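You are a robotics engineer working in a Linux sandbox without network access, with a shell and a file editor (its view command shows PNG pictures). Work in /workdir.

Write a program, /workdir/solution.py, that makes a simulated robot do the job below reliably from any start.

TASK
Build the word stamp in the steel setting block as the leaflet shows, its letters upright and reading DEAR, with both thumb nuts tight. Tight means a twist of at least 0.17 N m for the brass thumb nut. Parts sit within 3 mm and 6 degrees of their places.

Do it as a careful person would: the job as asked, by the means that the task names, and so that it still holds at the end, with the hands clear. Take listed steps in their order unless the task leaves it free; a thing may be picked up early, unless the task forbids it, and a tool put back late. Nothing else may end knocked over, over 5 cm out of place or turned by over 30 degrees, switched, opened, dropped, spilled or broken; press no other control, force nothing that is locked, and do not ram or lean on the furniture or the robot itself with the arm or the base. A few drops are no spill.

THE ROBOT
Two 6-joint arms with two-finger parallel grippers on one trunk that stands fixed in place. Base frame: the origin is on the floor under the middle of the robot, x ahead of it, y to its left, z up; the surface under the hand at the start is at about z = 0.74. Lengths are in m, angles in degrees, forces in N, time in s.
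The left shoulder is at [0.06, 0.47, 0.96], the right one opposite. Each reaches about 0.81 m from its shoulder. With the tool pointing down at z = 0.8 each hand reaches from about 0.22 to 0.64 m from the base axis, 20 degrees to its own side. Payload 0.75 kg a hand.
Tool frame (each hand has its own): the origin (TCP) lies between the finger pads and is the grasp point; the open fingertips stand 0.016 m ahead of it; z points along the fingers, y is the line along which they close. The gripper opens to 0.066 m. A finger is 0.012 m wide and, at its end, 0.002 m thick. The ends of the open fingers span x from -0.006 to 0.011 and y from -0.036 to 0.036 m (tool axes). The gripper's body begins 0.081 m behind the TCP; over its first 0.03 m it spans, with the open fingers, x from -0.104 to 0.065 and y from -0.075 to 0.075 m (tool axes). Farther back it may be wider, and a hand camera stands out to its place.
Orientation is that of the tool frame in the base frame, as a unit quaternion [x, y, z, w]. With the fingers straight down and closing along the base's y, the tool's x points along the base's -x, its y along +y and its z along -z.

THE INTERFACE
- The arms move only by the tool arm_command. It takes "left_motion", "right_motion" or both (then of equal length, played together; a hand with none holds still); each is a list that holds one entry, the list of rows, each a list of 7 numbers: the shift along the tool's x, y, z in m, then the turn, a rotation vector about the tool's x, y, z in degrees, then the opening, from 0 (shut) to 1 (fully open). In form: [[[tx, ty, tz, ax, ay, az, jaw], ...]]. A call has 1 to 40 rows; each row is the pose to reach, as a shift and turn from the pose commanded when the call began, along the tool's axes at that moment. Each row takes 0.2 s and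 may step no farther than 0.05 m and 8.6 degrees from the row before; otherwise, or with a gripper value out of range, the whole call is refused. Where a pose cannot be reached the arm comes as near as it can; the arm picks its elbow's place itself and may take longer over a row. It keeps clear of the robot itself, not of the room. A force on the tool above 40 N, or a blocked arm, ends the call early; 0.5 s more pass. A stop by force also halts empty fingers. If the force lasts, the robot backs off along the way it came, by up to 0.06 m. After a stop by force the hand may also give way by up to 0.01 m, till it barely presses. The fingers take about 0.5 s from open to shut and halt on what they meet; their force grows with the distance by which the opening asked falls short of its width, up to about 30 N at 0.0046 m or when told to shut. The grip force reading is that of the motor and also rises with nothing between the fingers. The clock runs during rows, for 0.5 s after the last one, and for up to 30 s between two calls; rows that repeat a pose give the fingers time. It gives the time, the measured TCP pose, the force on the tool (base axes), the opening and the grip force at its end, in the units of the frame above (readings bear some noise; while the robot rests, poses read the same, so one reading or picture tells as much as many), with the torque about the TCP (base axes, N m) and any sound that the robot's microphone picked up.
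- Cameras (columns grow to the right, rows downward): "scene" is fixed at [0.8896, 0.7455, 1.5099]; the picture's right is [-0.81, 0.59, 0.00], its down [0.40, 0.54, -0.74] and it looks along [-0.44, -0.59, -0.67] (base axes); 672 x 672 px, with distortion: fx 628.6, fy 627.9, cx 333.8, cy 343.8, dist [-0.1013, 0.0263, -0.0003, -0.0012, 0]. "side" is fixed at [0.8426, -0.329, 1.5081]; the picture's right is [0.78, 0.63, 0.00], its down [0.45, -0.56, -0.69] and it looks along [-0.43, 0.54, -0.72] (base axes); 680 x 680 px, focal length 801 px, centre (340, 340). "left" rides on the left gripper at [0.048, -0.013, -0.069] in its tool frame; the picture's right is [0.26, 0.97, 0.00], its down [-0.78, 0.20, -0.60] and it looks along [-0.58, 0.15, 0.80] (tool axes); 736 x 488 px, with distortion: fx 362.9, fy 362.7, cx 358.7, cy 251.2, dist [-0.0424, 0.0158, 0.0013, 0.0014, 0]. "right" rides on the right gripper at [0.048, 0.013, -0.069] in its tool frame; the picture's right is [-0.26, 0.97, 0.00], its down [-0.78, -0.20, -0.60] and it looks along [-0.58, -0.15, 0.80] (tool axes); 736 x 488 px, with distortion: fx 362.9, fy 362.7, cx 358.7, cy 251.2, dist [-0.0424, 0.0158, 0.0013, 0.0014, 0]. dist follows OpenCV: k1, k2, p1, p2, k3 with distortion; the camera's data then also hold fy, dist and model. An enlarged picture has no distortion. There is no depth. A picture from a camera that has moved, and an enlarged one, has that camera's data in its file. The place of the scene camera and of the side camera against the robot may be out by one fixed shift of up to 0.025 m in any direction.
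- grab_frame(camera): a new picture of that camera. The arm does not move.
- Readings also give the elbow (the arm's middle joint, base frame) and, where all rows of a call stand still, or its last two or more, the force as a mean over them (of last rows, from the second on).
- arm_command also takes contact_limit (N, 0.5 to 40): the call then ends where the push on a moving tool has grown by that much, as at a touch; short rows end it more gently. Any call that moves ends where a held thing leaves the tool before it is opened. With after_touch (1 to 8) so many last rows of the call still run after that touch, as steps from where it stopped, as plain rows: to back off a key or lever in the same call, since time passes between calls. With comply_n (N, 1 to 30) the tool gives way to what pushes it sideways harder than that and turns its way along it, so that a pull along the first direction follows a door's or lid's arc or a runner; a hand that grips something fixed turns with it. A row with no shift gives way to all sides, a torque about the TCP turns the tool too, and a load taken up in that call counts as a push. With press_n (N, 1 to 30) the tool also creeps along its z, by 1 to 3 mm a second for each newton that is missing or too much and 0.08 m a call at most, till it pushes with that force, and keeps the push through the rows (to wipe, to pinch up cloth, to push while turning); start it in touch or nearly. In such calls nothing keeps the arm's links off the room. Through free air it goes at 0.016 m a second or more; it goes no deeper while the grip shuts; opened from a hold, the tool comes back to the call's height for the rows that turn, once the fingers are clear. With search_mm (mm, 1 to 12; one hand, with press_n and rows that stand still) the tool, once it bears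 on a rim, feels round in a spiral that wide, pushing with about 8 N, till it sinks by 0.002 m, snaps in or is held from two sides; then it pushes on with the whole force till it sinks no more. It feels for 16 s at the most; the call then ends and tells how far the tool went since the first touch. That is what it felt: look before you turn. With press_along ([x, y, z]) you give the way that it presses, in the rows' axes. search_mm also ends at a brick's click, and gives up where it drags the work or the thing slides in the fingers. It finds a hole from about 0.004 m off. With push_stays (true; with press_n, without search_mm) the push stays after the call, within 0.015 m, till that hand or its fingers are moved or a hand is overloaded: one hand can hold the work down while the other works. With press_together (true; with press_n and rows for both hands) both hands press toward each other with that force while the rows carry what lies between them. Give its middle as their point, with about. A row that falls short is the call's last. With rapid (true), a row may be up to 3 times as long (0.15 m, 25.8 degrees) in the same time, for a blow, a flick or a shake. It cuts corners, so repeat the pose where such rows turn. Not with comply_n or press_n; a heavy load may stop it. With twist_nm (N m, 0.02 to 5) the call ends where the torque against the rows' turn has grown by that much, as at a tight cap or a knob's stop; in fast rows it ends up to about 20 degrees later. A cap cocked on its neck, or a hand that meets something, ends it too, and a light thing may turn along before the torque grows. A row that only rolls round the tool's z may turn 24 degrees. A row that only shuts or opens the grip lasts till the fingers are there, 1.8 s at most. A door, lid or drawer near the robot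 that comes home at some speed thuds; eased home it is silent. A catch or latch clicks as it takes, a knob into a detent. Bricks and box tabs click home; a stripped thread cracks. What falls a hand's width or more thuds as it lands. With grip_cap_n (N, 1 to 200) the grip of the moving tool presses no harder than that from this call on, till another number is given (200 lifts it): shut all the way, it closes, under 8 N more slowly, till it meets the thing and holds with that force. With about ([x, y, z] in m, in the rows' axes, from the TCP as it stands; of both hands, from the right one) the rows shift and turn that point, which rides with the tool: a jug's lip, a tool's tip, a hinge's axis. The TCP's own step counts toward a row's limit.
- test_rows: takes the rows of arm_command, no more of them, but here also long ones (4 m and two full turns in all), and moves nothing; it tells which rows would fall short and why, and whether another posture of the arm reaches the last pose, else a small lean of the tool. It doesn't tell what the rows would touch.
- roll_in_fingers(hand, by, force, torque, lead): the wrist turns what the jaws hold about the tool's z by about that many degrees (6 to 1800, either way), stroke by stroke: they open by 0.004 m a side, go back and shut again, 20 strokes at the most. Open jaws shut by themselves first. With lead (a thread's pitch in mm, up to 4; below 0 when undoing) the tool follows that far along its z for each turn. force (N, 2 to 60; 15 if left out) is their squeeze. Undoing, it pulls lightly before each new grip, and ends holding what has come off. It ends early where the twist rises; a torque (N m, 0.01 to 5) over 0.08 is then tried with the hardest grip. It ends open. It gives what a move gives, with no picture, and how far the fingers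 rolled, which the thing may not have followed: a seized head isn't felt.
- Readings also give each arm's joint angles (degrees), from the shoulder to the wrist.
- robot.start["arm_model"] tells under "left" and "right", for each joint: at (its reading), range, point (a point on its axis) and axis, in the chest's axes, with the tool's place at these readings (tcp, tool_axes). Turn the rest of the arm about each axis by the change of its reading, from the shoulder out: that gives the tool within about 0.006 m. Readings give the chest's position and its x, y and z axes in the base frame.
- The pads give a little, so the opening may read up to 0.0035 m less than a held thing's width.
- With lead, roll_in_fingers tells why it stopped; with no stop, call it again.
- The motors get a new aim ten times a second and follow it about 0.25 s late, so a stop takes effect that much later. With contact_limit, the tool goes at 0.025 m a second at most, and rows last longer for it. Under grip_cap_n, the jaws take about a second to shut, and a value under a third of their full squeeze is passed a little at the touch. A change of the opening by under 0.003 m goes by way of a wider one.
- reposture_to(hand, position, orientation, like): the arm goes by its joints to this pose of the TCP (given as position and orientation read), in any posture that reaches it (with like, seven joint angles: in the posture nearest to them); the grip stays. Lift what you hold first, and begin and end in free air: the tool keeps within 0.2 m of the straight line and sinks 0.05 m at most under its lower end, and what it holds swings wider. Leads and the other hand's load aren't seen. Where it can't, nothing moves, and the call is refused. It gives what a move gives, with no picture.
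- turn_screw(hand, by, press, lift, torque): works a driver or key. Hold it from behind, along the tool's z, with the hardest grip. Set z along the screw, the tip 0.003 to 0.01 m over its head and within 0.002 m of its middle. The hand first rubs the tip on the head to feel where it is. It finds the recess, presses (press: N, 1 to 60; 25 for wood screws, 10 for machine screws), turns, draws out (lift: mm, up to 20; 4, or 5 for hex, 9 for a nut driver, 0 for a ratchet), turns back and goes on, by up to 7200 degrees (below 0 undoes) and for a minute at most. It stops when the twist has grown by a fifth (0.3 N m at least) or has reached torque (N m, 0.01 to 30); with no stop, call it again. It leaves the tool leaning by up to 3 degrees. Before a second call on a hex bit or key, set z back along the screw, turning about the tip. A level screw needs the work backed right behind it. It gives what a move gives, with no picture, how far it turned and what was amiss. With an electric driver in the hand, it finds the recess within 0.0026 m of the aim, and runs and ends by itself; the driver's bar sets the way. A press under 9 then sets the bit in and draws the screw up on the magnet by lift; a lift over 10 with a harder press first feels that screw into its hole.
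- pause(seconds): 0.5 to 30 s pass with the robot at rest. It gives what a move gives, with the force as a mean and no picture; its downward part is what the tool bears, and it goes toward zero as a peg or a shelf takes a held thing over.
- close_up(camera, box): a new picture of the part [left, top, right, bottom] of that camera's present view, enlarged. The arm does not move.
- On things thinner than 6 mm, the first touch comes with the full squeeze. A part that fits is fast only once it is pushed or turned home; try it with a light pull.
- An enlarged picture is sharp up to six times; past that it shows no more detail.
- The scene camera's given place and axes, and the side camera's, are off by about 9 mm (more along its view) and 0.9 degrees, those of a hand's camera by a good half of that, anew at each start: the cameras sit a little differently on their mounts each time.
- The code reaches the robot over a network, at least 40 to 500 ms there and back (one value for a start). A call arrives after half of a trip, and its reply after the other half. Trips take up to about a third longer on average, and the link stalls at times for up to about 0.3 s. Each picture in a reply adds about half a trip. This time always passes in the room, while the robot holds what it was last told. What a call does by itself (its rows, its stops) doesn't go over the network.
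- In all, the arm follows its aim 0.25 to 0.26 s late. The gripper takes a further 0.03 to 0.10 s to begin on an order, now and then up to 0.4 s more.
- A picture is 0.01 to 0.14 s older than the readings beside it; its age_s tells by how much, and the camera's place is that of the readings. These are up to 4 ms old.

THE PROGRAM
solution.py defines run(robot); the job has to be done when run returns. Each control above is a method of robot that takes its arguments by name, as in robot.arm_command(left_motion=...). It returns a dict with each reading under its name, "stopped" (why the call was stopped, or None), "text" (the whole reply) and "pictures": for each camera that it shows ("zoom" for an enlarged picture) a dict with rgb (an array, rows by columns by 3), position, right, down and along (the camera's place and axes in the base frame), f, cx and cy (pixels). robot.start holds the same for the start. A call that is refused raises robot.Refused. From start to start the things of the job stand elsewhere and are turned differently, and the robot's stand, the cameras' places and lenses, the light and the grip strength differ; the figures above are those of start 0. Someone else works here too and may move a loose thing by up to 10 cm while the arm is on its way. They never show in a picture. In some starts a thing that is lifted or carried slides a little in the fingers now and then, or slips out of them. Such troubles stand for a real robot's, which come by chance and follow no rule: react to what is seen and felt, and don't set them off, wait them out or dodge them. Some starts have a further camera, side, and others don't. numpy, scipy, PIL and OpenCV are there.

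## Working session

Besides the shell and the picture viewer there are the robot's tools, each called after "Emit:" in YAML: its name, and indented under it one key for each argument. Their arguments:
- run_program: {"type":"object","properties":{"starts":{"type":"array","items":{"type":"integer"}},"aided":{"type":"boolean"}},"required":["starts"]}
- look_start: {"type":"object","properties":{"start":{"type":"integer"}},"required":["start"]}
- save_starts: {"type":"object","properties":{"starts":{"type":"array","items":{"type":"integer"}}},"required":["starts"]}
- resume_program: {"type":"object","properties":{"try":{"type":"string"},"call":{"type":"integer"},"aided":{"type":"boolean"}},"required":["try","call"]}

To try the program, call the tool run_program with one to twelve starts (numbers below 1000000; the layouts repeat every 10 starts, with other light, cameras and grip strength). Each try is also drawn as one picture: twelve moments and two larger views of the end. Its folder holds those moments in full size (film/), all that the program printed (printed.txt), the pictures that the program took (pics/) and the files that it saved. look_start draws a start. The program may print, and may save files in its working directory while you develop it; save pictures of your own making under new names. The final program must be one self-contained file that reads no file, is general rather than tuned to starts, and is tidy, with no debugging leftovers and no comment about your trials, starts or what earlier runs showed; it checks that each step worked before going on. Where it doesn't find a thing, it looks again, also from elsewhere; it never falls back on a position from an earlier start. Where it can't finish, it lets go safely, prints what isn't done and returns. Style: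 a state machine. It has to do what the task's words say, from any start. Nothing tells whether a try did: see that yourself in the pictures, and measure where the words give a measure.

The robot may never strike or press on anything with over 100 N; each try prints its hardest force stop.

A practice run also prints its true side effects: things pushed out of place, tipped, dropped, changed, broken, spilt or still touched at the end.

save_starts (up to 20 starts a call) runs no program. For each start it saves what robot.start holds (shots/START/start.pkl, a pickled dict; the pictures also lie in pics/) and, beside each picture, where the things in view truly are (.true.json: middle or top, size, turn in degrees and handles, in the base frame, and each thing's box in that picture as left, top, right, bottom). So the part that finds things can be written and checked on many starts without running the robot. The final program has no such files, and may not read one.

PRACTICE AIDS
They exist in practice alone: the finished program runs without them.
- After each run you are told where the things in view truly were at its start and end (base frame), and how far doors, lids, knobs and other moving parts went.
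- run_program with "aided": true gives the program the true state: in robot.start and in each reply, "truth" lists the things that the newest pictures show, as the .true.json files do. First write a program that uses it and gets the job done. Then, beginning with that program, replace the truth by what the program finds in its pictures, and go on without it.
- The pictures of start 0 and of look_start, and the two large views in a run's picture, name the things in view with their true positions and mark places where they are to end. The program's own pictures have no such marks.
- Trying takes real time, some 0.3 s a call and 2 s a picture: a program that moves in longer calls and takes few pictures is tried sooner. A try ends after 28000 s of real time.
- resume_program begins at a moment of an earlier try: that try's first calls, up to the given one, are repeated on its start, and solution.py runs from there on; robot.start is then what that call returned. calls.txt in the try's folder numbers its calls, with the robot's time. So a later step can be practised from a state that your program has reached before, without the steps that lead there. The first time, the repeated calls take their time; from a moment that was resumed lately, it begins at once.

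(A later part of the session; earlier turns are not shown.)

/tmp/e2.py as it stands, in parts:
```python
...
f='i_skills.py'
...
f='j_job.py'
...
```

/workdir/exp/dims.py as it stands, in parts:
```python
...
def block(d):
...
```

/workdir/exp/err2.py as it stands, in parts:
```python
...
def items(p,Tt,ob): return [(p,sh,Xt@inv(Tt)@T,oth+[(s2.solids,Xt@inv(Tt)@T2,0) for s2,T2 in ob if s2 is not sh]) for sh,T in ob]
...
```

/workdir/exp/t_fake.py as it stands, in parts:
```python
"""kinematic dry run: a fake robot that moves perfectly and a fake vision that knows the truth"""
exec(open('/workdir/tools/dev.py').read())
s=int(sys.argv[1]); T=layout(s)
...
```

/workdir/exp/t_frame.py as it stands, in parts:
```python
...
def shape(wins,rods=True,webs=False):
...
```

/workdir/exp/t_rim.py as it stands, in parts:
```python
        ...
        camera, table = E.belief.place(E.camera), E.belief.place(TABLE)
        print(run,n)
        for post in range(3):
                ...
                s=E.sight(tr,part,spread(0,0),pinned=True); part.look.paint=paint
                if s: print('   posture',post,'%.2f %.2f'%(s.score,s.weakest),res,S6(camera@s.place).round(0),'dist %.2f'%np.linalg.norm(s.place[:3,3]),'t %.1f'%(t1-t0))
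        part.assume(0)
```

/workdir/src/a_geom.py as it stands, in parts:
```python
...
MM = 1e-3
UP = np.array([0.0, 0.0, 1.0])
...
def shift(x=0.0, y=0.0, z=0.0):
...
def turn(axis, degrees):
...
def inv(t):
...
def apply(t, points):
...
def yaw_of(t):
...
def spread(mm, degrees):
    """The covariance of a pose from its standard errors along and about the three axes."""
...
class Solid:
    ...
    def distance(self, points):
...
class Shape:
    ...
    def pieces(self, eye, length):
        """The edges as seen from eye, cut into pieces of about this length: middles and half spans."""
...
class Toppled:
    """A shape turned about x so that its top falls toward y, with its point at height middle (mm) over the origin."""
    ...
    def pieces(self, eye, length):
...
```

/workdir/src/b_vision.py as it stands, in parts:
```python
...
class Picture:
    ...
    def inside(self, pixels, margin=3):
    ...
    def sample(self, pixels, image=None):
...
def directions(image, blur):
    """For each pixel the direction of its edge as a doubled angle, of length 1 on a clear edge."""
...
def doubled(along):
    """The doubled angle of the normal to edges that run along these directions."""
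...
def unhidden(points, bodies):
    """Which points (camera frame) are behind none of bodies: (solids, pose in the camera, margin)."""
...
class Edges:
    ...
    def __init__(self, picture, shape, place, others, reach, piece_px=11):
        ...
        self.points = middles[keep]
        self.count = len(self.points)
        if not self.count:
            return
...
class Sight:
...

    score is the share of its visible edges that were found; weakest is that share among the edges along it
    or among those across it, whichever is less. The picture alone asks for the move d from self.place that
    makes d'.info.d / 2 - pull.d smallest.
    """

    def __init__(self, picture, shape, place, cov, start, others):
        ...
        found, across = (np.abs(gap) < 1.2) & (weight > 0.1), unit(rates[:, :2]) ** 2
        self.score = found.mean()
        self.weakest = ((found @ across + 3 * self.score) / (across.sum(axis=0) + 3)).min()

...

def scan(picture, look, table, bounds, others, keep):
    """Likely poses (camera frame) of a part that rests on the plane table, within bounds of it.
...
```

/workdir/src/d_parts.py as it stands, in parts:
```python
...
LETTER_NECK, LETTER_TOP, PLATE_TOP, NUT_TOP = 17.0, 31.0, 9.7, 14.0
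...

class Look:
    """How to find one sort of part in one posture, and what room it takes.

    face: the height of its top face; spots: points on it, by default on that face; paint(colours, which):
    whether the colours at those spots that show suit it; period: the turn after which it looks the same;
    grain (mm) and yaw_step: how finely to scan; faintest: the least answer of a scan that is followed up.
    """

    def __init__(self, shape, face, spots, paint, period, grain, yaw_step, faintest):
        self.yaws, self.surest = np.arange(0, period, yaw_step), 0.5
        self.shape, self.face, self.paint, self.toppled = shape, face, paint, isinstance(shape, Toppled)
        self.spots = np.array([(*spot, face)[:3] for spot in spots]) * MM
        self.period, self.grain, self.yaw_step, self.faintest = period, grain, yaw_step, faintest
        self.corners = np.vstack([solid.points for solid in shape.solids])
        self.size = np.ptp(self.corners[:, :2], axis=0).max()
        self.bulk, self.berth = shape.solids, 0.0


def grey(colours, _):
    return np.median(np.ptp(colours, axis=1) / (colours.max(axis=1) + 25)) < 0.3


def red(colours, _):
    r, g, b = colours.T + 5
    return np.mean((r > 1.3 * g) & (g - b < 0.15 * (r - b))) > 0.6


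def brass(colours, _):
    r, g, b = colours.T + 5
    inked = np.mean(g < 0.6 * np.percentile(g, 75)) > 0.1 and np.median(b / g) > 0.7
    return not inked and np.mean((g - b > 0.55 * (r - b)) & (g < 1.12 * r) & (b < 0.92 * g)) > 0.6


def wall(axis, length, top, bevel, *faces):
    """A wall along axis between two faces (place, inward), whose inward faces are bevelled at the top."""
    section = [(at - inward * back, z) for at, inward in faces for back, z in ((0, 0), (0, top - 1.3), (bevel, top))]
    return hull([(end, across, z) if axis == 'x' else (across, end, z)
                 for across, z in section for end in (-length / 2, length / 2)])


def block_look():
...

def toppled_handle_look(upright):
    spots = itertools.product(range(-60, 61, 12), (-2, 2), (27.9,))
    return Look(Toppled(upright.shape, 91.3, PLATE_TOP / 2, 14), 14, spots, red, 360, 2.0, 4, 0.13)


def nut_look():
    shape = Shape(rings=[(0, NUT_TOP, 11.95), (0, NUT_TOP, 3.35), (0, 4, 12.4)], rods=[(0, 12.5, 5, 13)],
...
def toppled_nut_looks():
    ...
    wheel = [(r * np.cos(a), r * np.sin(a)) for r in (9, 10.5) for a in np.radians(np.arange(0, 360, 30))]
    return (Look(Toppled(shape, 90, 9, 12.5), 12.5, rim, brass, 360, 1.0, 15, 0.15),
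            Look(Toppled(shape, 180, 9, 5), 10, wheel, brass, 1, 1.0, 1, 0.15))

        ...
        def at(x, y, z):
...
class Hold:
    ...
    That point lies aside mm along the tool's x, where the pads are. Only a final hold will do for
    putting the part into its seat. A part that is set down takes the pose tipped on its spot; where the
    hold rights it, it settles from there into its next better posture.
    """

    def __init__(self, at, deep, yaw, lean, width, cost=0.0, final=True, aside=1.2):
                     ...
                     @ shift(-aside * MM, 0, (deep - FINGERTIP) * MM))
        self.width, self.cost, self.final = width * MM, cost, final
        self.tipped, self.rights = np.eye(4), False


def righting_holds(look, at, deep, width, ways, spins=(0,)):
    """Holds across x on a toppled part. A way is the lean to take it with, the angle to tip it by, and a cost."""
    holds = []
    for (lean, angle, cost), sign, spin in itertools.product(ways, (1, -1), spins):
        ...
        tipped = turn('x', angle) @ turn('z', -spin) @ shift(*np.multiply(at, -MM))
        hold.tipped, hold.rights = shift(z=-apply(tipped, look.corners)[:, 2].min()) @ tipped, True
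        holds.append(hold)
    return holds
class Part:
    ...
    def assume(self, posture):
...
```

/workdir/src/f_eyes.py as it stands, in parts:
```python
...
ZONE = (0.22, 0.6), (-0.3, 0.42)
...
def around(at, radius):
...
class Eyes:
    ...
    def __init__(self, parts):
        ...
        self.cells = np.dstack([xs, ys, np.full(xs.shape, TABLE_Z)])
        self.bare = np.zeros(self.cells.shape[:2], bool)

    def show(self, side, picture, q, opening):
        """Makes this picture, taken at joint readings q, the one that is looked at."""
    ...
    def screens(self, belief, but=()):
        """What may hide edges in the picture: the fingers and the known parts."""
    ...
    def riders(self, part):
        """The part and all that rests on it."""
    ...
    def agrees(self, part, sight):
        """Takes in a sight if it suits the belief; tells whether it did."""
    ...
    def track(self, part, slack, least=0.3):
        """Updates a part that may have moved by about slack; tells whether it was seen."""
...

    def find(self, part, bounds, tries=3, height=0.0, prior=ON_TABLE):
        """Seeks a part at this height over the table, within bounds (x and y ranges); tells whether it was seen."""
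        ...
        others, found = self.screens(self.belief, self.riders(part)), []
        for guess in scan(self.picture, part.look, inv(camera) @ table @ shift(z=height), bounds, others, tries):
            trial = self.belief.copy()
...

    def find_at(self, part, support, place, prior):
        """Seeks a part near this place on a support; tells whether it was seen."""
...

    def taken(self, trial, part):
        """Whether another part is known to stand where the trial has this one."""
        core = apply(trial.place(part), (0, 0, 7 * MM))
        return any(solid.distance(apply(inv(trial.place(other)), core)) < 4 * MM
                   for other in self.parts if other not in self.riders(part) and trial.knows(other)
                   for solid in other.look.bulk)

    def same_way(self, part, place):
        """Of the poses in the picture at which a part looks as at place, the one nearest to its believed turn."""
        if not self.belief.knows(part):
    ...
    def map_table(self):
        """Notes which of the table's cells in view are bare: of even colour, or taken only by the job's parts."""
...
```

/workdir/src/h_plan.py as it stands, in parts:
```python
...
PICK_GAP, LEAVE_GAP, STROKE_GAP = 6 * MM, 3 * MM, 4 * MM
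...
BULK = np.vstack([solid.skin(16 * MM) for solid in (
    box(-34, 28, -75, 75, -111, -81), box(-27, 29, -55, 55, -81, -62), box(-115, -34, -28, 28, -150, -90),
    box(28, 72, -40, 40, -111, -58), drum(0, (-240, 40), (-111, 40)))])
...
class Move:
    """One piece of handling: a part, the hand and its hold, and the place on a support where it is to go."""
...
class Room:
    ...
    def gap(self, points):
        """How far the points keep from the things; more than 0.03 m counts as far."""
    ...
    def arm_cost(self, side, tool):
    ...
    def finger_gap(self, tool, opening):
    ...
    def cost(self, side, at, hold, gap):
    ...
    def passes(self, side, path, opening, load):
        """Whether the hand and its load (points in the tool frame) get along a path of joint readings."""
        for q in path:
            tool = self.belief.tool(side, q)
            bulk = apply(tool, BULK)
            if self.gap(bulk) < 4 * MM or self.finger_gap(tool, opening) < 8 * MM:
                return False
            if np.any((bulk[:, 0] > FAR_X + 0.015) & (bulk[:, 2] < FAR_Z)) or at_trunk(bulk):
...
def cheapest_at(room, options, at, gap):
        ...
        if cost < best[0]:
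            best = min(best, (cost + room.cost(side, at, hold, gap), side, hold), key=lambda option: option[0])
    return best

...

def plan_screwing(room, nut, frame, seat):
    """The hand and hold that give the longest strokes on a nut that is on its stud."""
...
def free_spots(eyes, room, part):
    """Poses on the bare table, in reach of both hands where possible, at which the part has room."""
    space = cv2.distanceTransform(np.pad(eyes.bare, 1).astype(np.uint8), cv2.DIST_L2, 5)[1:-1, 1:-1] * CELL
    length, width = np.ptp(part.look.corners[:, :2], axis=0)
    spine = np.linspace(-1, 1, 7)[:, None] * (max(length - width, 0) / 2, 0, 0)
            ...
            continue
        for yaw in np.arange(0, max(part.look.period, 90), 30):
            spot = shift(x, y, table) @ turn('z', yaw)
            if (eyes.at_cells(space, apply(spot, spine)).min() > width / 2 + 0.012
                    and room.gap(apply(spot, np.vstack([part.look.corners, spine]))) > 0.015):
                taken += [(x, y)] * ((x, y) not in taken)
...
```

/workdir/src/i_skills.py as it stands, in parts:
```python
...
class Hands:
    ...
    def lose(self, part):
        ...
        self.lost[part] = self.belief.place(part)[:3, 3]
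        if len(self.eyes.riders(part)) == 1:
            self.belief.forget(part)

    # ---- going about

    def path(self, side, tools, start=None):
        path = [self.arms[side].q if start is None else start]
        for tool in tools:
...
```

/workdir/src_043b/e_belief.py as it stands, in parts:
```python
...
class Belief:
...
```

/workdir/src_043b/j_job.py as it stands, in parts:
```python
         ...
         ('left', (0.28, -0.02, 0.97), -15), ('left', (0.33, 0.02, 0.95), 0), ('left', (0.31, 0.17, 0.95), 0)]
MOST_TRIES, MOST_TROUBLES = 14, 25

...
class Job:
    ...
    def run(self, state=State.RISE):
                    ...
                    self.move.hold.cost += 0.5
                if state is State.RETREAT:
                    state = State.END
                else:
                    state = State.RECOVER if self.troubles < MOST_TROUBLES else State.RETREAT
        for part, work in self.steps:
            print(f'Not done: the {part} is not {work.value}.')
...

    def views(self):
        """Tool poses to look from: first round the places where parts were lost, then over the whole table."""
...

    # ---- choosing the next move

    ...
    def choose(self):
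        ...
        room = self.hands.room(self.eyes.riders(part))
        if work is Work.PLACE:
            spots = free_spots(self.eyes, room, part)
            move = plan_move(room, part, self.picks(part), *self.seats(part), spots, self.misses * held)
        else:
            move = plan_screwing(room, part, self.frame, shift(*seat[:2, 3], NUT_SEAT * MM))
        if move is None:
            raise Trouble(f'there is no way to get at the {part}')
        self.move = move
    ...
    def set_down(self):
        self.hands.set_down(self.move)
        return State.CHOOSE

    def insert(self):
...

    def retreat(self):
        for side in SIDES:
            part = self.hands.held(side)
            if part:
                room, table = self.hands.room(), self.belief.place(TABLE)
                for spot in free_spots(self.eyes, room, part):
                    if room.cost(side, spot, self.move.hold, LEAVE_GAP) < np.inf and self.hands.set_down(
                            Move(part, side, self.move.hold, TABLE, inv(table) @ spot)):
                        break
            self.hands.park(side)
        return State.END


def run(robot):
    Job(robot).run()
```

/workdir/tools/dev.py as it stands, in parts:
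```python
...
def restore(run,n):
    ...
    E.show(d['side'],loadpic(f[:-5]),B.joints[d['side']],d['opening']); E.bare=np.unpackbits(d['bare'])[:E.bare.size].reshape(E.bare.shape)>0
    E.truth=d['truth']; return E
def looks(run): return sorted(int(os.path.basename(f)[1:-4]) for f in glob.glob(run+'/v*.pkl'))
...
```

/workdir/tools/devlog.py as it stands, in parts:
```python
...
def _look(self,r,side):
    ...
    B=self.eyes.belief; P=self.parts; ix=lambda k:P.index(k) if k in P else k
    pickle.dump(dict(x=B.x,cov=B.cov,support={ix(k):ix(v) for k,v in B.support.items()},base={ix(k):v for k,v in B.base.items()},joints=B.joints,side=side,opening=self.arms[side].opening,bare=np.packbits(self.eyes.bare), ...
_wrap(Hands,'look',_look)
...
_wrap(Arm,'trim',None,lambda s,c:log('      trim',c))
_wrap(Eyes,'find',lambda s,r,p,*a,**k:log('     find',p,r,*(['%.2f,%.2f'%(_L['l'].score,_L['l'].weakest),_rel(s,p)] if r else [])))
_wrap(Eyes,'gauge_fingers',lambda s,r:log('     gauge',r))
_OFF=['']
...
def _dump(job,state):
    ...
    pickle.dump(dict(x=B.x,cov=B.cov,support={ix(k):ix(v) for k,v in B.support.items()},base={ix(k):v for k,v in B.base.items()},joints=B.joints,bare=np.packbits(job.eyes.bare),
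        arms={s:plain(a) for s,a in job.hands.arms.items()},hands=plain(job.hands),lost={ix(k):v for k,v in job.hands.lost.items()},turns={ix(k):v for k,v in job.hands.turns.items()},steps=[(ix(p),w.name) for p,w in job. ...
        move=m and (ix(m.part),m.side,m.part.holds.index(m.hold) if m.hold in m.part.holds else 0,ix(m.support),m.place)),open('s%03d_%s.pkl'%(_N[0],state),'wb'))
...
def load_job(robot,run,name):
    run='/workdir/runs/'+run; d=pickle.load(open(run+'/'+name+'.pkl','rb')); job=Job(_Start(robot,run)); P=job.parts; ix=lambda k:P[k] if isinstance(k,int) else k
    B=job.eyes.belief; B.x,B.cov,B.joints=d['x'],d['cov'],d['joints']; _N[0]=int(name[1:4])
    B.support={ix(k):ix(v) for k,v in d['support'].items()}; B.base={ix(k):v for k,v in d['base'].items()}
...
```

```bash
cd /workdir && rm -rf src_043b && cp src_043/b_vision.py src/b_vision.py && cat > /tmp/e.py <<'E'
exec(open('/workdir/tools/ed.py').read())
cut('b_vision.py','def scan(',None,'''def level_grid(picture, table, xs, ys, level):
    """A grid at this level over the plane table: its points (camera frame), their pixels and which of them show."""
    grid = apply(table, np.dstack([*np.meshgrid(xs, ys), np.full((len(ys), len(xs)), level)]))
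    pixels = picture.pixels(grid)
    return grid, pixels, picture.inside(pixels) & (grid[..., 2] > 0.4 * np.linalg.norm(grid, axis=2))


def peaks(response, least, apart):
    """The rows and columns of the peaks over least, the highest first and so many cells apart."""
    while response.max() > least:
        row, column = np.unravel_index(response.argmax(), response.shape)
        yield row, column
        cv2.circle(response, (int(column), int(row)), int(apart), 0, -1)


def scan_edges(picture, look, table, bounds, others, keep):
    """Likely poses (camera frame) of a part that stands on the plane table, within bounds of it.

    The picture is laid flat at the height of the part's face, and the face's edges are tried there.
    """
    grain = look.grain * MM
    middles, spans = look.shape.pieces(UP, grain)
    flat = (np.abs(middles[:, 2] - look.face * MM) < 1.5 * MM) & (spans[:, 2] == 0)
    middles, spans = middles[flat, :2] / grain, spans[flat, :2]
    half = int(np.linalg.norm(middles, axis=1).max()) + 2
    xs, ys = (np.arange(low - half * grain, high + half * grain, grain) for low, high in bounds)
    grid, pixels, seen = level_grid(picture, table, xs, ys, look.face * MM)
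    sparse = grid[::4, ::4]
    free = unhidden(sparse.reshape(-1, 3), others).reshape(sparse.shape[:2]).astype(np.uint8)
    seen &= cv2.resize(cv2.erode(free, None), None, fx=4, fy=4)[:len(ys), :len(xs)] > 0
    if not seen.any():
        return []
    rows, columns = np.nonzero(seen)
    top, left = max(rows.min() - 2 * half, 0), max(columns.min() - 2 * half, 0)
    crop = np.s_[top:rows.max() + 2 * half + 1, left:columns.max() + 2 * half + 1]
    shrink = grain * picture.f[0] / np.median(np.linalg.norm(grid[seen], axis=1))
    source = cv2.GaussianBlur(picture.rgb, (0, 0), max(0.3, 0.4 * shrink))
    field = directions(picture.sample(pixels[crop], source), 0.8) * seen[crop][..., None]
    best = best_yaw = None
    for yaw in look.yaws:
        rot = turn('z', yaw)[:2, :2]
        cells = np.rint(middles @ rot.T).astype(int) + half
        stencil = np.zeros((2 * half + 1, 2 * half + 1, 2), np.float32)
        np.add.at(stencil, (cells[:, 1], cells[:, 0]), doubled(spans @ rot.T))
        response = cv2.matchTemplate(field, stencil, cv2.TM_CCORR) / len(cells)
        if best is None:
            best, best_yaw = response, np.zeros(response.shape)
        best_yaw[response > best] = yaw
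        best = np.maximum(best, response)
    return [table @ shift(xs[left + column + half], ys[top + row + half]) @ turn('z', best_yaw[row, column])
            for row, column in itertools.islice(peaks(best, look.faintest, 0.012 / grain), keep)]


def scan_colours(picture, look, table, bounds, others, keep):
    """Likely poses of a toppled part, which has no level face: all its turns, at patches of its colour and size."""
    cell, middle = 2 * MM, look.spots.mean(axis=0)
    xs, ys = (np.arange(low - look.size / 2, high + look.size / 2, cell) for low, high in bounds)
    grid, pixels, seen = level_grid(picture, table, xs, ys, middle[2])
    seen &= look.hue(picture.sample(pixels))
    seen[seen] = unhidden(grid[seen], others)
    narrow, wide = (cv2.GaussianBlur(np.float32(seen), (0, 0), share * look.size / cell) for share in (0.2, 0.6))
    return [table @ shift(xs[column], ys[row]) @ turn('z', yaw) @ shift(*-middle[:2])
            for row, column in itertools.islice(peaks(narrow - wide, look.faintest, look.size / cell), 2 * keep)
            for yaw in look.yaws]
''')
cut('d_parts.py','class Look:','def wall(','''class Look:
    """How to find one sort of part in one posture, and what room it takes.

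    face: the height of its top face; spots: points on the part, by default on that face; paint(colours, which):
    whether the colours at those spots that show suit it; period: the turn after which it looks the same;
    grain (mm) and yaw_step: how finely to scan; faintest: the least answer of a scan that is followed up;
    hue(colours): which colours may be its own, for a part that is sought by them.
    """

    def __init__(self, shape, face, spots, paint, period, grain, yaw_step, faintest, hue=None):
        self.yaws, self.surest = np.arange(0, period, yaw_step), 0.5
        self.shape, self.face, self.paint, self.hue = shape, face, paint, hue
        self.spots = np.array([(*spot, face)[:3] for spot in spots]) * MM
        self.period, self.grain, self.yaw_step, self.faintest = period, grain, yaw_step, faintest
        self.scan = scan_colours if hue else scan_edges
        self.corners = np.vstack([solid.points for solid in shape.solids])
        self.size = np.ptp(self.corners[:, :2], axis=0).max()
        self.bulk, self.berth = shape.solids, 0.0


def grey(colours, _):
    return np.median(np.ptp(colours, axis=1) / (colours.max(axis=1) + 25)) < 0.3


def reddish(colours):
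    r, g, b = np.moveaxis(colours, -1, 0) + 5
    return (r > 1.3 * g) & (g - b < 0.15 * (r - b))


def red(colours, _):
    return reddish(colours).mean() > 0.6


def yellowish(colours):
    r, g, b = np.moveaxis(colours, -1, 0) + 5
    return (g - b > 0.55 * (r - b)) & (g < 1.12 * r) & (b < 0.92 * g)


def brass(colours, _):
    _, g, b = colours.T + 5
    inked = np.mean(g < 0.6 * np.percentile(g, 75)) > 0.1 and np.median(b / g) > 0.7
    return not inked and yellowish(colours).mean() > 0.6


''')
cut('d_parts.py','def toppled_handle_look','def nut_look','''def toppled_handle_look(upright):
    spots = [(x, 0, 28) for x in range(-60, 61, 12)] + [(x, y, 24) for x in (-5, 0, 5) for y in (34, 42)]
    return Look(Toppled(upright.shape, 91.3, PLATE_TOP / 2, 14), 28, spots, red, 360, 8, 20, 0.04, reddish)


''')
sub('d_parts.py','''    return (Look(Toppled(shape, 90, 9, 12.5), 12.5, rim, brass, 360, 1.0, 15, 0.15),
            Look(Toppled(shape, 180, 9, 5), 10, wheel, brass, 1, 1.0, 1, 0.15))''','''    return (Look(Toppled(shape, 90, 9, 12.5), 25, rim, brass, 360, 2.5, 45, 0.15, yellowish),
            Look(Toppled(shape, 180, 9, 5), 10, wheel, brass, 1, 2.5, 1, 0.15, yellowish))''')
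sub('f_eyes.py','for guess in scan(self','for guess in part.look.scan(self')
sub('/workdir/exp/t_rim.py','G=scan(','G=part.look.scan(')
sub('/workdir/exp/t_rim.py',"if s: print(","if s and res and res[0] and s.score>.6: print(")
sub('/workdir/exp/t_rim.py',"print(run,n)","print(run,n,'in view',E.picture.inside(E.picture.pixels(apply(inv(camera),[(*AT[run[-3:]],.75)])))[0] and unhidden(apply(inv(camera),[(*AT[run[-3:]],.75)]),E.screens(E.belief,[part]))[0])")
sub('/workdir/exp/t_rim.py',"CASES=","AT={'117':(.318,-.086),'122':(.330,.018),'147':(.433,.095)}\nCASES=")
sub('/workdir/exp/t_rim.py',"'t %.1f'%(t1-t0)","'t %.1f n %d'%(time.time()-t0,len(G))")
E
python /tmp/e.py; time python exp/t_rim.py 9
```

```text
runs/040_start117 377 in view True
   posture 1 0.89 0.83 [np.True_] [318. -86. 739.  -0.  -0. 105.] dist 0.31 t 0.6 n 48
   posture 1 0.72 0.65 [np.True_] [316. -88. 739.   0.   0. 125.] dist 0.31 t 0.7 n 48
   posture 1 0.87 0.79 [np.True_] [318. -86. 739.   0.  -0. -76.] dist 0.31 t 1.3 n 48
   posture 1 0.86 0.85 [np.True_] [318. -86. 739.   0.  -0. -74.] dist 0.31 t 1.4 n 48
   posture 1 0.62 0.55 [np.True_] [ 448. -179.  739.   -0.   -0.  -17.] dist 0.41 t 1.6 n 48
   posture 1 0.61 0.57 [np.True_] [ 467. -215.  739.    0.    0.   91.] dist 0.44 t 3.2 n 48
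   posture 1 0.61 0.57 [np.True_] [ 467. -215.  739.   -0.    0.  -89.] dist 0.44 t 3.8 n 48
   posture 1 0.61 0.57 [np.True_] [ 467. -215.  739.   -0.    0.   91.] dist 0.44 t 4.5 n 48
   posture 1 0.69 0.67 [np.True_] [ 458. -219.  739.   -0.   -0.  152.] dist 0.43 t 4.7 n 48
   posture 1 0.61 0.57 [np.True_] [ 467. -215.  739.   -0.   -0.  -89.] dist 0.44 t 5.2 n 48
   posture 1 0.75 0.75 [np.True_] [ 465. -183.  739.   -0.    0.  163.] dist 0.43 t 6.0 n 48
runs/040_start117 379 in view True
   posture 1 0.81 0.78 [np.True_] [318. -86. 739.  -0.  -0.  99.] dist 0.31 t 0.6 n 48
   posture 1 0.83 0.81 [np.True_] [318. -86. 739.   0.  -0. -81.] dist 0.31 t 1.3 n 48
   posture 1 0.67 0.55 [np.True_] [293. 249. 739.   0.  -0. 140.] dist 0.55 t 2.3 n 48
runs/040_start117 381 in view True
   posture 1 0.71 0.45 [np.True_] [318. -83. 739.  -0.  -0. 105.] dist 0.31 t 0.5 n 32
   posture 1 0.62 0.55 [np.True_] [316. -77. 739.   0.  -0. -75.] dist 0.31 t 1.1 n 32
   posture 1 0.88 0.66 [np.True_] [317. -83. 739.  -0.   0. -75.] dist 0.31 t 1.3 n 32
   posture 1 0.65 0.58 [np.True_] [ 464. -210.  739.   -0.    0.   58.] dist 0.44 t 2.6 n 32
   posture 1 0.67 0.55 [np.True_] [ 453. -210.  739.   -0.    0.  -68.] dist 0.43 t 4.5 n 32
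runs/040_start117 384 in view True
   posture 1 0.70 0.66 [np.True_] [310. 253. 739.   0.   0. 149.] dist 0.53 t 0.5 n 32
   posture 1 0.78 0.73 [np.True_] [318. -86. 739.   0.   0. 105.] dist 0.31 t 1.2 n 32
   posture 1 0.61 0.57 [np.True_] [320. -88. 739.  -0.  -0. 103.] dist 0.31 t 1.3 n 32
   posture 1 0.72 0.72 [np.True_] [318. -86. 739.  -0.   0. 128.] dist 0.31 t 1.4 n 32
   posture 1 0.65 0.58 [np.True_] [ 321.  -86.  739.   -0.    0. -139.] dist 0.31 t 1.6 n 32
   posture 1 0.75 0.73 [np.True_] [318. -86. 739.   0.  -0. -77.] dist 0.31 t 1.7 n 32
   posture 1 0.88 0.87 [np.True_] [318. -86. 739.   0.  -0. -76.] dist 0.31 t 1.8 n 32
runs/040_start117 386 in view True
   posture 1 0.77 0.77 [np.True_] [318. -86. 739.   0.   0. 101.] dist 0.31 t 0.4 n 48
   posture 1 0.77 0.77 [np.True_] [318. -86. 739.   0.   0. 102.] dist 0.31 t 0.5 n 48
   posture 1 1.00 1.00 [np.True_] [318. -86. 739.  -0.   0. -79.] dist 0.31 t 0.8 n 48
   posture 1 1.00 1.00 [np.True_] [318. -86. 739.  -0.   0. -78.] dist 0.31 t 0.9 n 48
runs/040_start117 390 in view True
   posture 1 0.89 0.81 [np.True_] [317. -81. 739.  -0.  -0. 104.] dist 0.46 t 0.4 n 48
   posture 1 0.89 0.81 [np.True_] [316. -81. 739.  -0.  -0. 104.] dist 0.46 t 0.5 n 48
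   posture 1 0.85 0.65 [np.True_] [316. -79. 739.   0.  -0. -75.] dist 0.46 t 1.0 n 48
   posture 1 0.90 0.81 [np.True_] [317. -82. 739.   0.  -0. -76.] dist 0.46 t 1.2 n 48
runs/040_start117 392 in view True
   posture 1 0.93 0.83 [np.True_] [318. -87. 739.  -0.   0. -78.] dist 0.39 t 1.2 n 48
   posture 1 0.71 0.70 [np.True_] [317. -82. 739.   0.  -0. -68.] dist 0.38 t 1.3 n 48
runs/040_start117 394 in view True
   posture 1 0.75 0.71 [np.True_] [318. -86. 739.  -0.  -0. 102.] dist 0.32 t 0.3 n 48
   posture 1 0.84 0.81 [np.True_] [318. -86. 739.   0.  -0. -78.] dist 0.32 t 0.8 n 48
   posture 1 0.65 0.56 [np.True_] [ 450. -181.  739.    0.    0.  -91.] dist 0.40 t 1.6 n 48
   posture 1 0.63 0.52 [np.True_] [ 477. -194.  739.   -0.    0. -146.] dist 0.42 t 2.5 n 48
   posture 2 0.69 0.55 [np.True_] [ 472. -203.  739.   -0.    0.    0.] dist 0.42 t 0.3 n 6
runs/040_start117 396 in view False
   posture 1 0.67 0.64 [np.True_] [616. 424. 739.   0.   0.  49.] dist 0.57 t 0.2 n 48
   posture 1 0.67 0.63 [np.True_] [621. 442. 739.   0.  -0. 104.] dist 0.58 t 0.3 n 48
runs/041_start122 349 in view True
   posture 1 0.65 0.57 [np.True_] [327.  19. 739.  -0.   0.   8.] dist 0.29 t 0.2 n 48
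   posture 1 0.61 0.58 [np.True_] [325.  16. 739.   0.   0.  30.] dist 0.29 t 0.3 n 48
   posture 1 0.67 0.65 [np.True_] [ 325.   15.  739.   -0.    0. -158.] dist 0.29 t 0.7 n 48
   posture 1 0.67 0.46 [np.True_] [ 330.   18.  739.    0.   -0. -150.] dist 0.30 t 0.8 n 48
runs/041_start122 352 in view True
   posture 1 0.86 0.85 [np.True_] [330.  19. 739.   0.  -0.  32.] dist 0.30 t 0.4 n 48
   posture 1 0.84 0.84 [np.True_] [ 330.   18.  739.    0.   -0. -152.] dist 0.30 t 0.9 n 48
   posture 1 0.89 0.85 [np.True_] [ 330.   18.  739.    0.   -0. -150.] dist 0.30 t 1.0 n 48
runs/041_start122 355 in view True
   posture 1 0.85 0.83 [np.True_] [330.  18. 739.  -0.  -0.  30.] dist 0.30 t 0.5 n 48
   posture 1 0.78 0.77 [np.True_] [ 330.   18.  739.   -0.   -0. -152.] dist 0.30 t 1.0 n 48
   posture 1 0.74 0.72 [np.True_] [ 330.   18.  739.    0.   -0. -150.] dist 0.30 t 1.1 n 48
   posture 1 0.71 0.64 [np.True_] [ 461. -214.  739.    0.   -0.   34.] dist 0.48 t 2.3 n 48
   posture 1 0.76 0.74 [np.True_] [ 461. -214.  739.   -0.   -0. -146.] dist 0.48 t 2.7 n 48
   posture 1 0.71 0.65 [np.True_] [ 459. -210.  739.   -0.    0.   13.] dist 0.48 t 3.0 n 48
   posture 1 0.67 0.64 [np.True_] [ 453. -207.  739.   -0.   -0.  148.] dist 0.47 t 3.2 n 48
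   posture 1 0.71 0.65 [np.True_] [ 459. -210.  739.   -0.   -0. -167.] dist 0.48 t 3.3 n 48
   posture 2 0.62 0.46 [np.True_] [ 466. -199.  739.   -0.    0.   -0.] dist 0.47 t 0.3 n 6
runs/041_start122 358 in view True
   posture 1 0.83 0.81 [np.True_] [330.  18. 739.   0.  -0.  25.] dist 0.31 t 0.3 n 48
   posture 1 0.87 0.81 [np.True_] [330.  18. 739.   0.   0.  27.] dist 0.31 t 0.5 n 48
   posture 1 0.82 0.78 [np.True_] [332.  17. 739.  -0.  -0.  80.] dist 0.31 t 0.7 n 48
   posture 1 0.89 0.84 [np.True_] [ 330.   18.  739.    0.    0. -155.] dist 0.31 t 1.0 n 48
   posture 1 0.88 0.83 [np.True_] [ 330.   18.  739.   -0.    0. -153.] dist 0.31 t 1.2 n 48
   posture 1 0.79 0.76 [np.True_] [ 332.   17.  739.    0.   -0. -100.] dist 0.31 t 1.3 n 48
   posture 1 0.83 0.81 [np.True_] [329.  19. 739.  -0.  -0. -10.] dist 0.31 t 1.5 n 48
   posture 1 0.61 0.54 [np.True_] [300. 264. 739.   0.   0.  24.] dist 0.48 t 5.0 n 48
runs/041_start122 361 in view True
   posture 1 0.67 0.43 [np.True_] [336.  22. 739.   0.   0.  32.] dist 0.31 t 1.1 n 48
   posture 1 0.61 0.59 [np.True_] [335.  20. 739.  -0.  -0.  75.] dist 0.31 t 1.2 n 48
   posture 1 0.75 0.75 [np.True_] [ 334.   20.  739.    0.   -0. -151.] dist 0.31 t 1.5 n 48
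runs/041_start122 363 in view True
   posture 1 0.94 0.94 [np.True_] [330.  19. 739.  -0.   0.  25.] dist 0.43 t 1.3 n 48
   posture 1 0.94 0.94 [np.True_] [330.  19. 739.  -0.  -0.  28.] dist 0.43 t 1.5 n 48
   posture 1 0.89 0.89 [np.True_] [330.  19. 739.  -0.  -0.  30.] dist 0.43 t 1.8 n 48
   posture 1 0.81 0.74 [np.True_] [ 330.   19.  739.   -0.   -0. -154.] dist 0.43 t 2.1 n 48
   posture 1 0.82 0.75 [np.True_] [ 330.   19.  739.    0.   -0. -152.] dist 0.43 t 2.3 n 48
runs/041_start122 365 in view True
   posture 1 0.75 0.68 [np.True_] [ 327.   14.  739.   -0.    0. -137.] dist 0.37 t 1.0 n 48
runs/041_start122 367 in view True
   posture 0 0.64 0.64 [np.True_] [ 314. -290.  739.   -0.    0.    0.] dist 0.42 t 0.5 n 3
   posture 1 0.62 0.55 [np.True_] [325.  19. 739.   0.   0.  14.] dist 0.32 t 0.3 n 48
   posture 1 0.71 0.59 [np.True_] [326.  17. 739.   0.   0.  30.] dist 0.32 t 0.5 n 48
   posture 1 0.62 0.56 [np.True_] [326.  15. 739.   0.   0.  58.] dist 0.32 t 0.7 n 48
   posture 1 0.67 0.57 [np.True_] [ 326.   16.  739.   -0.   -0. -154.] dist 0.32 t 1.0 n 48
   posture 1 0.73 0.60 [np.True_] [ 326.   16.  739.    0.   -0. -152.] dist 0.32 t 1.2 n 48
   posture 1 0.75 0.69 [np.True_] [ 478. -199.  739.   -0.   -0.  -86.] dist 0.43 t 2.5 n 48
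   posture 1 0.78 0.69 [np.True_] [ 314. -294.  739.   -0.   -0.   28.] dist 0.42 t 2.9 n 48
runs/041_start122 370 in view False
   posture 1 0.65 0.62 [np.True_] [ 470. -221.  739.   -0.   -0.  105.] dist 0.26 t 2.9 n 40
runs/043_start147 324 in view True
   posture 0 0.67 0.59 [np.True_] [554. 223. 739.  -0.   0.   0.] dist 0.41 t 0.3 n 3
   posture 1 0.72 0.62 [np.True_] [437.  93. 739.   0.   0. 121.] dist 0.30 t 0.5 n 48
   posture 2 0.63 0.55 [np.True_] [559. 225. 739.  -0.   0.   0.] dist 0.41 t 0.3 n 6
runs/043_start147 327 in view False
runs/043_start147 333 in view False
   posture 1 0.70 0.62 [np.True_] [ 482. -201.  739.   -0.   -0.  -26.] dist 0.62 t 1.4 n 48
runs/043_start147 335 in view True
   posture 1 0.86 0.83 [np.True_] [437.  94. 739.  -0.  -0.  84.] dist 0.42 t 0.3 n 48
   posture 1 0.86 0.83 [np.True_] [437.  94. 739.  -0.  -0.  87.] dist 0.42 t 0.4 n 48
   posture 1 0.64 0.57 [np.True_] [435.  93. 739.  -0.  -0. 108.] dist 0.42 t 0.5 n 48
   posture 1 0.87 0.86 [np.True_] [437.  94. 739.   0.  -0. -93.] dist 0.42 t 1.0 n 48
runs/043_start147 337 in view True
   posture 1 0.62 0.59 [np.True_] [434.  93. 739.  -0.  -0.  66.] dist 0.40 t 0.3 n 48
   posture 1 0.76 0.75 [np.True_] [436.  92. 739.   0.   0.  81.] dist 0.40 t 0.4 n 48
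   posture 1 0.69 0.63 [np.True_] [437.  93. 739.  -0.  -0. 152.] dist 0.40 t 0.6 n 48
   posture 1 0.67 0.63 [np.True_] [ 436.   93.  739.   -0.    0. -145.] dist 0.40 t 0.8 n 48
   posture 1 0.67 0.64 [np.True_] [436.  93. 739.  -0.   0. -98.] dist 0.40 t 0.9 n 48
   posture 1 0.65 0.61 [np.True_] [434.  92. 739.  -0.   0. -68.] dist 0.40 t 1.0 n 48
runs/043_start147 339 in view True
   posture 1 0.62 0.55 [np.True_] [421. 288. 739.  -0.   0. -85.] dist 0.40 t 3.9 n 48
runs/043_start147 342 in view False
   posture 1 0.62 0.55 [np.True_] [ 452. -200.  739.   -0.    0.   65.] dist 0.42 t 1.1 n 40
runs/043_start147 344 in view False
runs/043_start147 346 in view False
real	2m42.716s
user	3m16.858s
sys	0m12.354s
```

```bash
cd /workdir && cat > /tmp/e.py <<'E'
exec(open('/workdir/tools/ed.py').read())
sub('b_vision.py','''        self.count = len(self.points)
''','''        self.count, self.extent = len(self.points), len(self.points) * length
''')
sub('b_vision.py','''        self.score = found.mean()
''','''        self.score, self.extent = found.mean(), edges.extent
''')
sub('b_vision.py','''    score is the share of its visible edges that were found; weakest is that share among the edges along it
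    or among those across it, whichever is less. The picture alone asks for the move d from self.place that
    makes d'.info.d / 2 - pull.d smallest.
''','''    extent is the length of its visible edges and score the share of them that were found; weakest is that share
    among the edges along it or among those across it, whichever is less. The picture alone asks for the move d
    from self.place that makes d'.info.d / 2 - pull.d smallest.
''')
sub('d_parts.py','''    putting the part into its seat. A part that is set down takes the pose tipped on its spot; where the
    hold rights it, it settles from there into its next better posture.
''','''    putting the part into its seat. A part that is set down is let go in the pose tipped on its spot.
''')
sub('d_parts.py','''        self.width, self.cost, self.final = width * MM, cost, final
        self.tipped, self.rights = np.eye(4), False
''','''        self.width, self.cost, self.final, self.tipped = width * MM, cost, final, np.eye(4)
''')
sub('d_parts.py','''        hold.tipped, hold.rights = shift(z=-apply(tipped, look.corners)[:, 2].min()) @ tipped, True
''','''        hold.tipped = shift(z=-apply(tipped, look.corners)[:, 2].min()) @ tipped
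''')
sub('d_parts.py','''    """Holds across x on a toppled part. A way is the lean to take it with, the angle to tip it by, and a cost."""
''','''    """Holds across x that tip a toppled part till it settles into its next better posture.

    Each way is the lean to take it with, the angle to tip it by, and a cost.
    """
''')
sub('f_eyes.py','''        self.bare = np.zeros(self.cells.shape[:2], bool)
''','''        self.bare = np.zeros(self.cells.shape[:2], bool)
        self.decoys = []
''')
cut('f_eyes.py','    def find(self','    def find_at(','''    def fits(self, part, bounds, tries, height, prior):
        """The places where a part may be in its present posture, each as (rank, posture, belief, sight)."""
        camera, table = self.belief.place(self.camera), self.belief.place(TABLE)
        others, level = self.screens(self.belief, self.riders(part)), inv(camera) @ table @ shift(z=height)
        for guess in part.look.scan(self.picture, part.look, level, bounds, others, tries):
            trial = self.belief.copy()
            trial.seat(part, TABLE, inv(table) @ camera @ self.same_way(part, guess), prior)
            sight = not self.taken(trial, part) and self.sight(trial, part, spread(0, 0), pinned=True)
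            if sight and sight.score > 0.62 and sight.weakest > 0.75 * (len(self.riders(part)) > 1):
                yield sight.weakest * sight.extent ** 0.3, part.posture, trial, sight

    def find(self, part, bounds, tries=3, height=0.0, prior=ON_TABLE, any_posture=False):
        """Seeks a part at this height over the table, within bounds (x and y ranges); tells whether it was seen."""
        found = [(0.0, part.posture, None, None)]
        for posture in range(len(part.postures)) if any_posture else [part.posture]:
            part.assume(posture)
            found += self.fits(part, bounds, tries, height, prior)
        _, posture, trial, sight = max(found, key=lambda each: each[0])
        part.assume(posture)
        if sight and not (self.belief.support.get(part) == TABLE and self.agrees(part, sight)):
            trial.learn(self.camera, part, sight, part.look.size)
            self.belief = trial
        return bool(sight)

''')
cut('f_eyes.py','    def taken(self','    def same_way(','''    def taken(self, trial, part):
        """Whether another part, or a thing that was mistaken for one, is known to stand where the trial has this one."""
        core = apply(trial.place(part), (0, 0, 7 * MM))
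        return any(np.linalg.norm(core[:2] - at) < 0.02 for at in self.decoys) or any(
            solid.distance(apply(inv(trial.place(other)), core)) < 4 * MM
            for other in self.parts if other not in self.riders(part) and trial.knows(other)
            for solid in other.look.bulk)

''')
sub('h_plan.py','''        for q in path:
            tool = self.belief.tool(side, q)
            bulk = apply(tool, BULK)
            if self.gap(bulk) < 4 * MM or self.finger_gap(tool, opening) < 8 * MM:
''','''        for q in path:
            tool = self.belief.tool(side, q)
            bulk = apply(tool, BULK)
            if abs(q[5]) > LIMITS[5, 1] or self.gap(bulk) < 4 * MM or self.finger_gap(tool, opening) < 8 * MM:
''')
sub('h_plan.py','''            best = min(best, (cost + room.cost(side, at, hold, gap), side, hold), key=lambda option: option[0])
''','''            cost += room.cost(side, at @ hold.tipped, hold, gap)
            best = min(best, (cost, side, hold), key=lambda option: option[0])
''')
sub('h_plan.py','''def plan_screwing(''','''def plan_setting_down(room, part, picks, spots):
    """The cheapest move that brings a part to one of the first spots that will do."""
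    options = ((*cheapest_at(room, picks, spot, LEAVE_GAP), spot) for spot in spots)
    options = cheapest(itertools.islice((option for option in options if option[0] < np.inf), 24))
    return next((Move(part, side, hold, TABLE, inv(room.belief.place(TABLE)) @ spot @ hold.tipped)
                 for _, side, hold, spot in options), None)


def plan_screwing(''')
sub('h_plan.py','''    """Poses on the bare table, in reach of both hands where possible, at which the part has room."""''','''    """Poses on the bare table, in reach of both hands where possible, at which the part has room to stand."""''')
sub('h_plan.py','np.ptp(part.look.corners[:, :2], axis=0)','np.ptp(part.upright.corners[:, :2], axis=0)')
sub('h_plan.py','np.arange(0, max(part.look.period, 90), 30)','range(0, 360 if part.posture else max(part.look.period, 90), 30)')
sub('h_plan.py','np.vstack([part.look.corners, spine])','np.vstack([part.upright.corners, spine])')
sub('i_skills.py','''            self.belief.forget(part)
''','''            self.belief.forget(part)
            part.assume(0)
''')
cut('j_job.py','    def views(self','    # ---- choosing','''    def views_of(self, at, height, yaws):
        """The hands and tool poses that show a place from this height, looking along those of yaws that can be had."""
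        for yaw in yaws:
            room, tool = self.hands.room(), hanging((*at[:2], height), yaw) @ shift(0.6 * (height - TABLE_Z))
            sides = [side for side in SIDES if room.arm_cost(side, tool) < 1]
            if sides and room.finger_gap(tool, FULL_OPENING) > 0.012:
                yield min(sides, key=lambda side: side in self.hands.parked), tool

    def views(self):
        """Where to look from: round the places where parts were lost, over the whole table, then closer up."""
        for part, at in list(self.hands.lost.items()):
            yield from itertools.takewhile(lambda _: part in self.hands.lost, self.views_of(at, 0.93, VIEW_YAWS))
        for side, at, yaw in VIEWS:
            yield side, hanging(at, yaw)
        for at in CLOSE_VIEWS:
            yield from itertools.islice(self.views_of(at, 0.9, np.roll(VIEW_YAWS, -self.troubles)), 1)

    def search(self, part):
        """Seeks a part in the last picture; a lost one may have toppled, or come to rest in its seat or on the block."""
        lost = part in self.hands.lost
        if part is self.leaflet:
            return self.eyes.find(part, ((0.25, 0.55), (0.3, 0.8)), 8)
        if self.belief.knows(part) and self.eyes.track(part, STANDING):
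            return True
        if self.move and self.move.part is part and self.move.support != TABLE and self.belief.knows(self.move.support):
            if self.eyes.find_at(part, self.move.support, self.move.place, ASKEW):
                return True
        if self.eyes.find(part, ZONE, any_posture=lost):
            return True
        if not lost or part is self.block:
            return False
        near = around(self.belief.place(self.block)[:, 3], 0.1)
        return any(self.eyes.find(part, near, 3, height, PERCHED) for height in (0.013, 0.024, 0.038))

    def examine(self, part):
        """Makes sure of a part that may have toppled, and of its posture, by a closer look from the side."""
        place = self.belief.between(TABLE, part)[0]
        if len(part.postures) == 1 or place[2, 3] > 5 * MM:
            return True
        yaws = [yaw_of(place) + off + half for off in (0, 25, -25, 50, -50) for half in (0, 180)]
        views = list(itertools.islice(self.views_of(place[:, 3], 0.86, yaws), 2))
        for side, tool in views:
            self.hands.travel(side, tool)
            self.hands.look(side)
            self.hands.confirm_all(but=[part])
            if self.eyes.find(part, around(place[:, 3], 0.015), 1, any_posture=True):
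                return True
        if views:
            self.eyes.decoys.append(place[:2, 3])
            self.hands.forget(part)
        return not views

    def survey(self):
        least, self.eyes.decoys = 0 if self.eyes.bare.any() else 5, []
        for count, (side, tool) in enumerate(self.views()):
            if count >= least and not self.missing():
                break
            self.hands.travel(side, tool)
            self.hands.look(side)
            for part in self.hands.confirm_all(but=self.missing()):
                if part is not self.block:
                    self.hands.lose(part)
            found = [part for part in self.missing() if self.search(part)]
            self.eyes.map_table()
            for part in found:
                if part in self.hands.lost and self.examine(part):
                    del self.hands.lost[part]
        return State.CHOOSE

''')
sub('i_skills.py','''        if len(self.eyes.riders(part)) == 1:
            self.belief.forget(part)
            part.assume(0)
''','''        if len(self.eyes.riders(part)) == 1:
            self.forget(part)

    def forget(self, part):
        self.belief.forget(part)
        part.assume(0)
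''')
sub('j_job.py','''MOST_TRIES, MOST''','''CLOSE_VIEWS = [(0.47, y) for y in (0.28, 0.14, 0.0, -0.14)] + [(0.33, y) for y in (-0.22, -0.06, 0.1, 0.26)]
VIEW_YAWS = (0, 70, -70, 140, -140)
MOST_TRIES, MOST''')
sub('j_job.py','''                if state is State.RETREAT:
                    state = State.END
                else:
                    state = State.RECOVER if self.troubles < MOST_TROUBLES else State.RETREAT
''','''                over = self.troubles - MOST_TROUBLES
                state = State.RECOVER if over < 0 else State.RETREAT if over < 3 else State.END
''')
sub('j_job.py','''        if work is Work.PLACE:
            spots = free_spots(self.eyes, room, part)
            move = plan_move(room, part, self.picks(part), *self.seats(part), spots, self.misses * held)
''','''        spots = free_spots(self.eyes, room, part)
        if part.posture:
            move = plan_setting_down(room, part, self.picks(part), spots)
        elif work is Work.PLACE:
            move = plan_move(room, part, self.picks(part), *self.seats(part), spots, self.misses * held)
''')
sub('j_job.py','''        self.hands.set_down(self.move)
        return State.CHOOSE
''','''        if self.hands.set_down(self.move) and self.move.part.posture:
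            self.hands.lose(self.move.part)
            return State.SURVEY
        return State.CHOOSE
''')
cut('j_job.py','    def retreat(self','def run(robot','''    def retreat(self):
        for side in SIDES:
            part = self.hands.held(side)
            if part:
                room = self.hands.room()
                move = plan_setting_down(room, part, self.picks(part), free_spots(self.eyes, room, part))
                if not (move and self.hands.set_down(move)):
                    raise Trouble(f'there is no room to set the {part} down')
            self.hands.park(side)
        return State.END


''')
# dev tools
sub('/workdir/tools/devlog.py',"side=side,opening","postures=[p.posture for p in P],side=side,opening")
sub('/workdir/tools/devlog.py',"        arms={s:plain(a)","        postures=[p.posture for p in P],arms={s:plain(a)")
sub('/workdir/tools/devlog.py',"    B=job.eyes.belief; B.x,B.cov,B.joints=d['x']","    [p.assume(k) for p,k in zip(P,d.get('postures',[]))]\n    B=job.eyes.belief; B.x,B.cov,B.joints=d['x']")
sub('/workdir/tools/devlog.py',"log('     find',p,r,*(","log('     find',p,r,*(['posture %d'%p.posture] if p.posture else []),*(")
sub('/workdir/tools/devlog.py',"_wrap(Eyes,'gauge_fingers'","_wrap(Job,'examine',lambda s,r,p:log('     examined',p,r,p.posture))\n_wrap(Eyes,'gauge_fingers'")
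sub('/workdir/tools/dev.py',"    E.truth=d['truth']; return E","    [p.assume(k) for p,k in zip(PARTS,d.get('postures',[0]*10))]\n    E.truth=d['truth']; return E")
E
python /tmp/e.py; cat exp/x_scr.py | head -20; python exp/t_fake.py 3 | tail -8
```

```text
TIGHT=.5
def _run(robot):
    job,d=load_job(robot,'024_start30','s319_SCREW')
    H=job.hands; move=job.move
    H.belief.seat(move.part, move.support, raised(move.place, THREAD_LENGTH * MM), ON_STUD)
    H.let_go(move)
    job.run(State.VERIFY)
   set_down letter D right lean 0 t134
   set_down first nut right lean 1 t433
   screw first nut left lean 1 t504
   set_down second nut right lean 1 t616
   screw second nut left lean 1 t694
   screw first nut left lean 1 t808
   screw second nut left lean 1 t864
layout 3 calls 416 sim 904 cpu 41 stretch 585 drawn [-28.03  28.68   0.  ]
```

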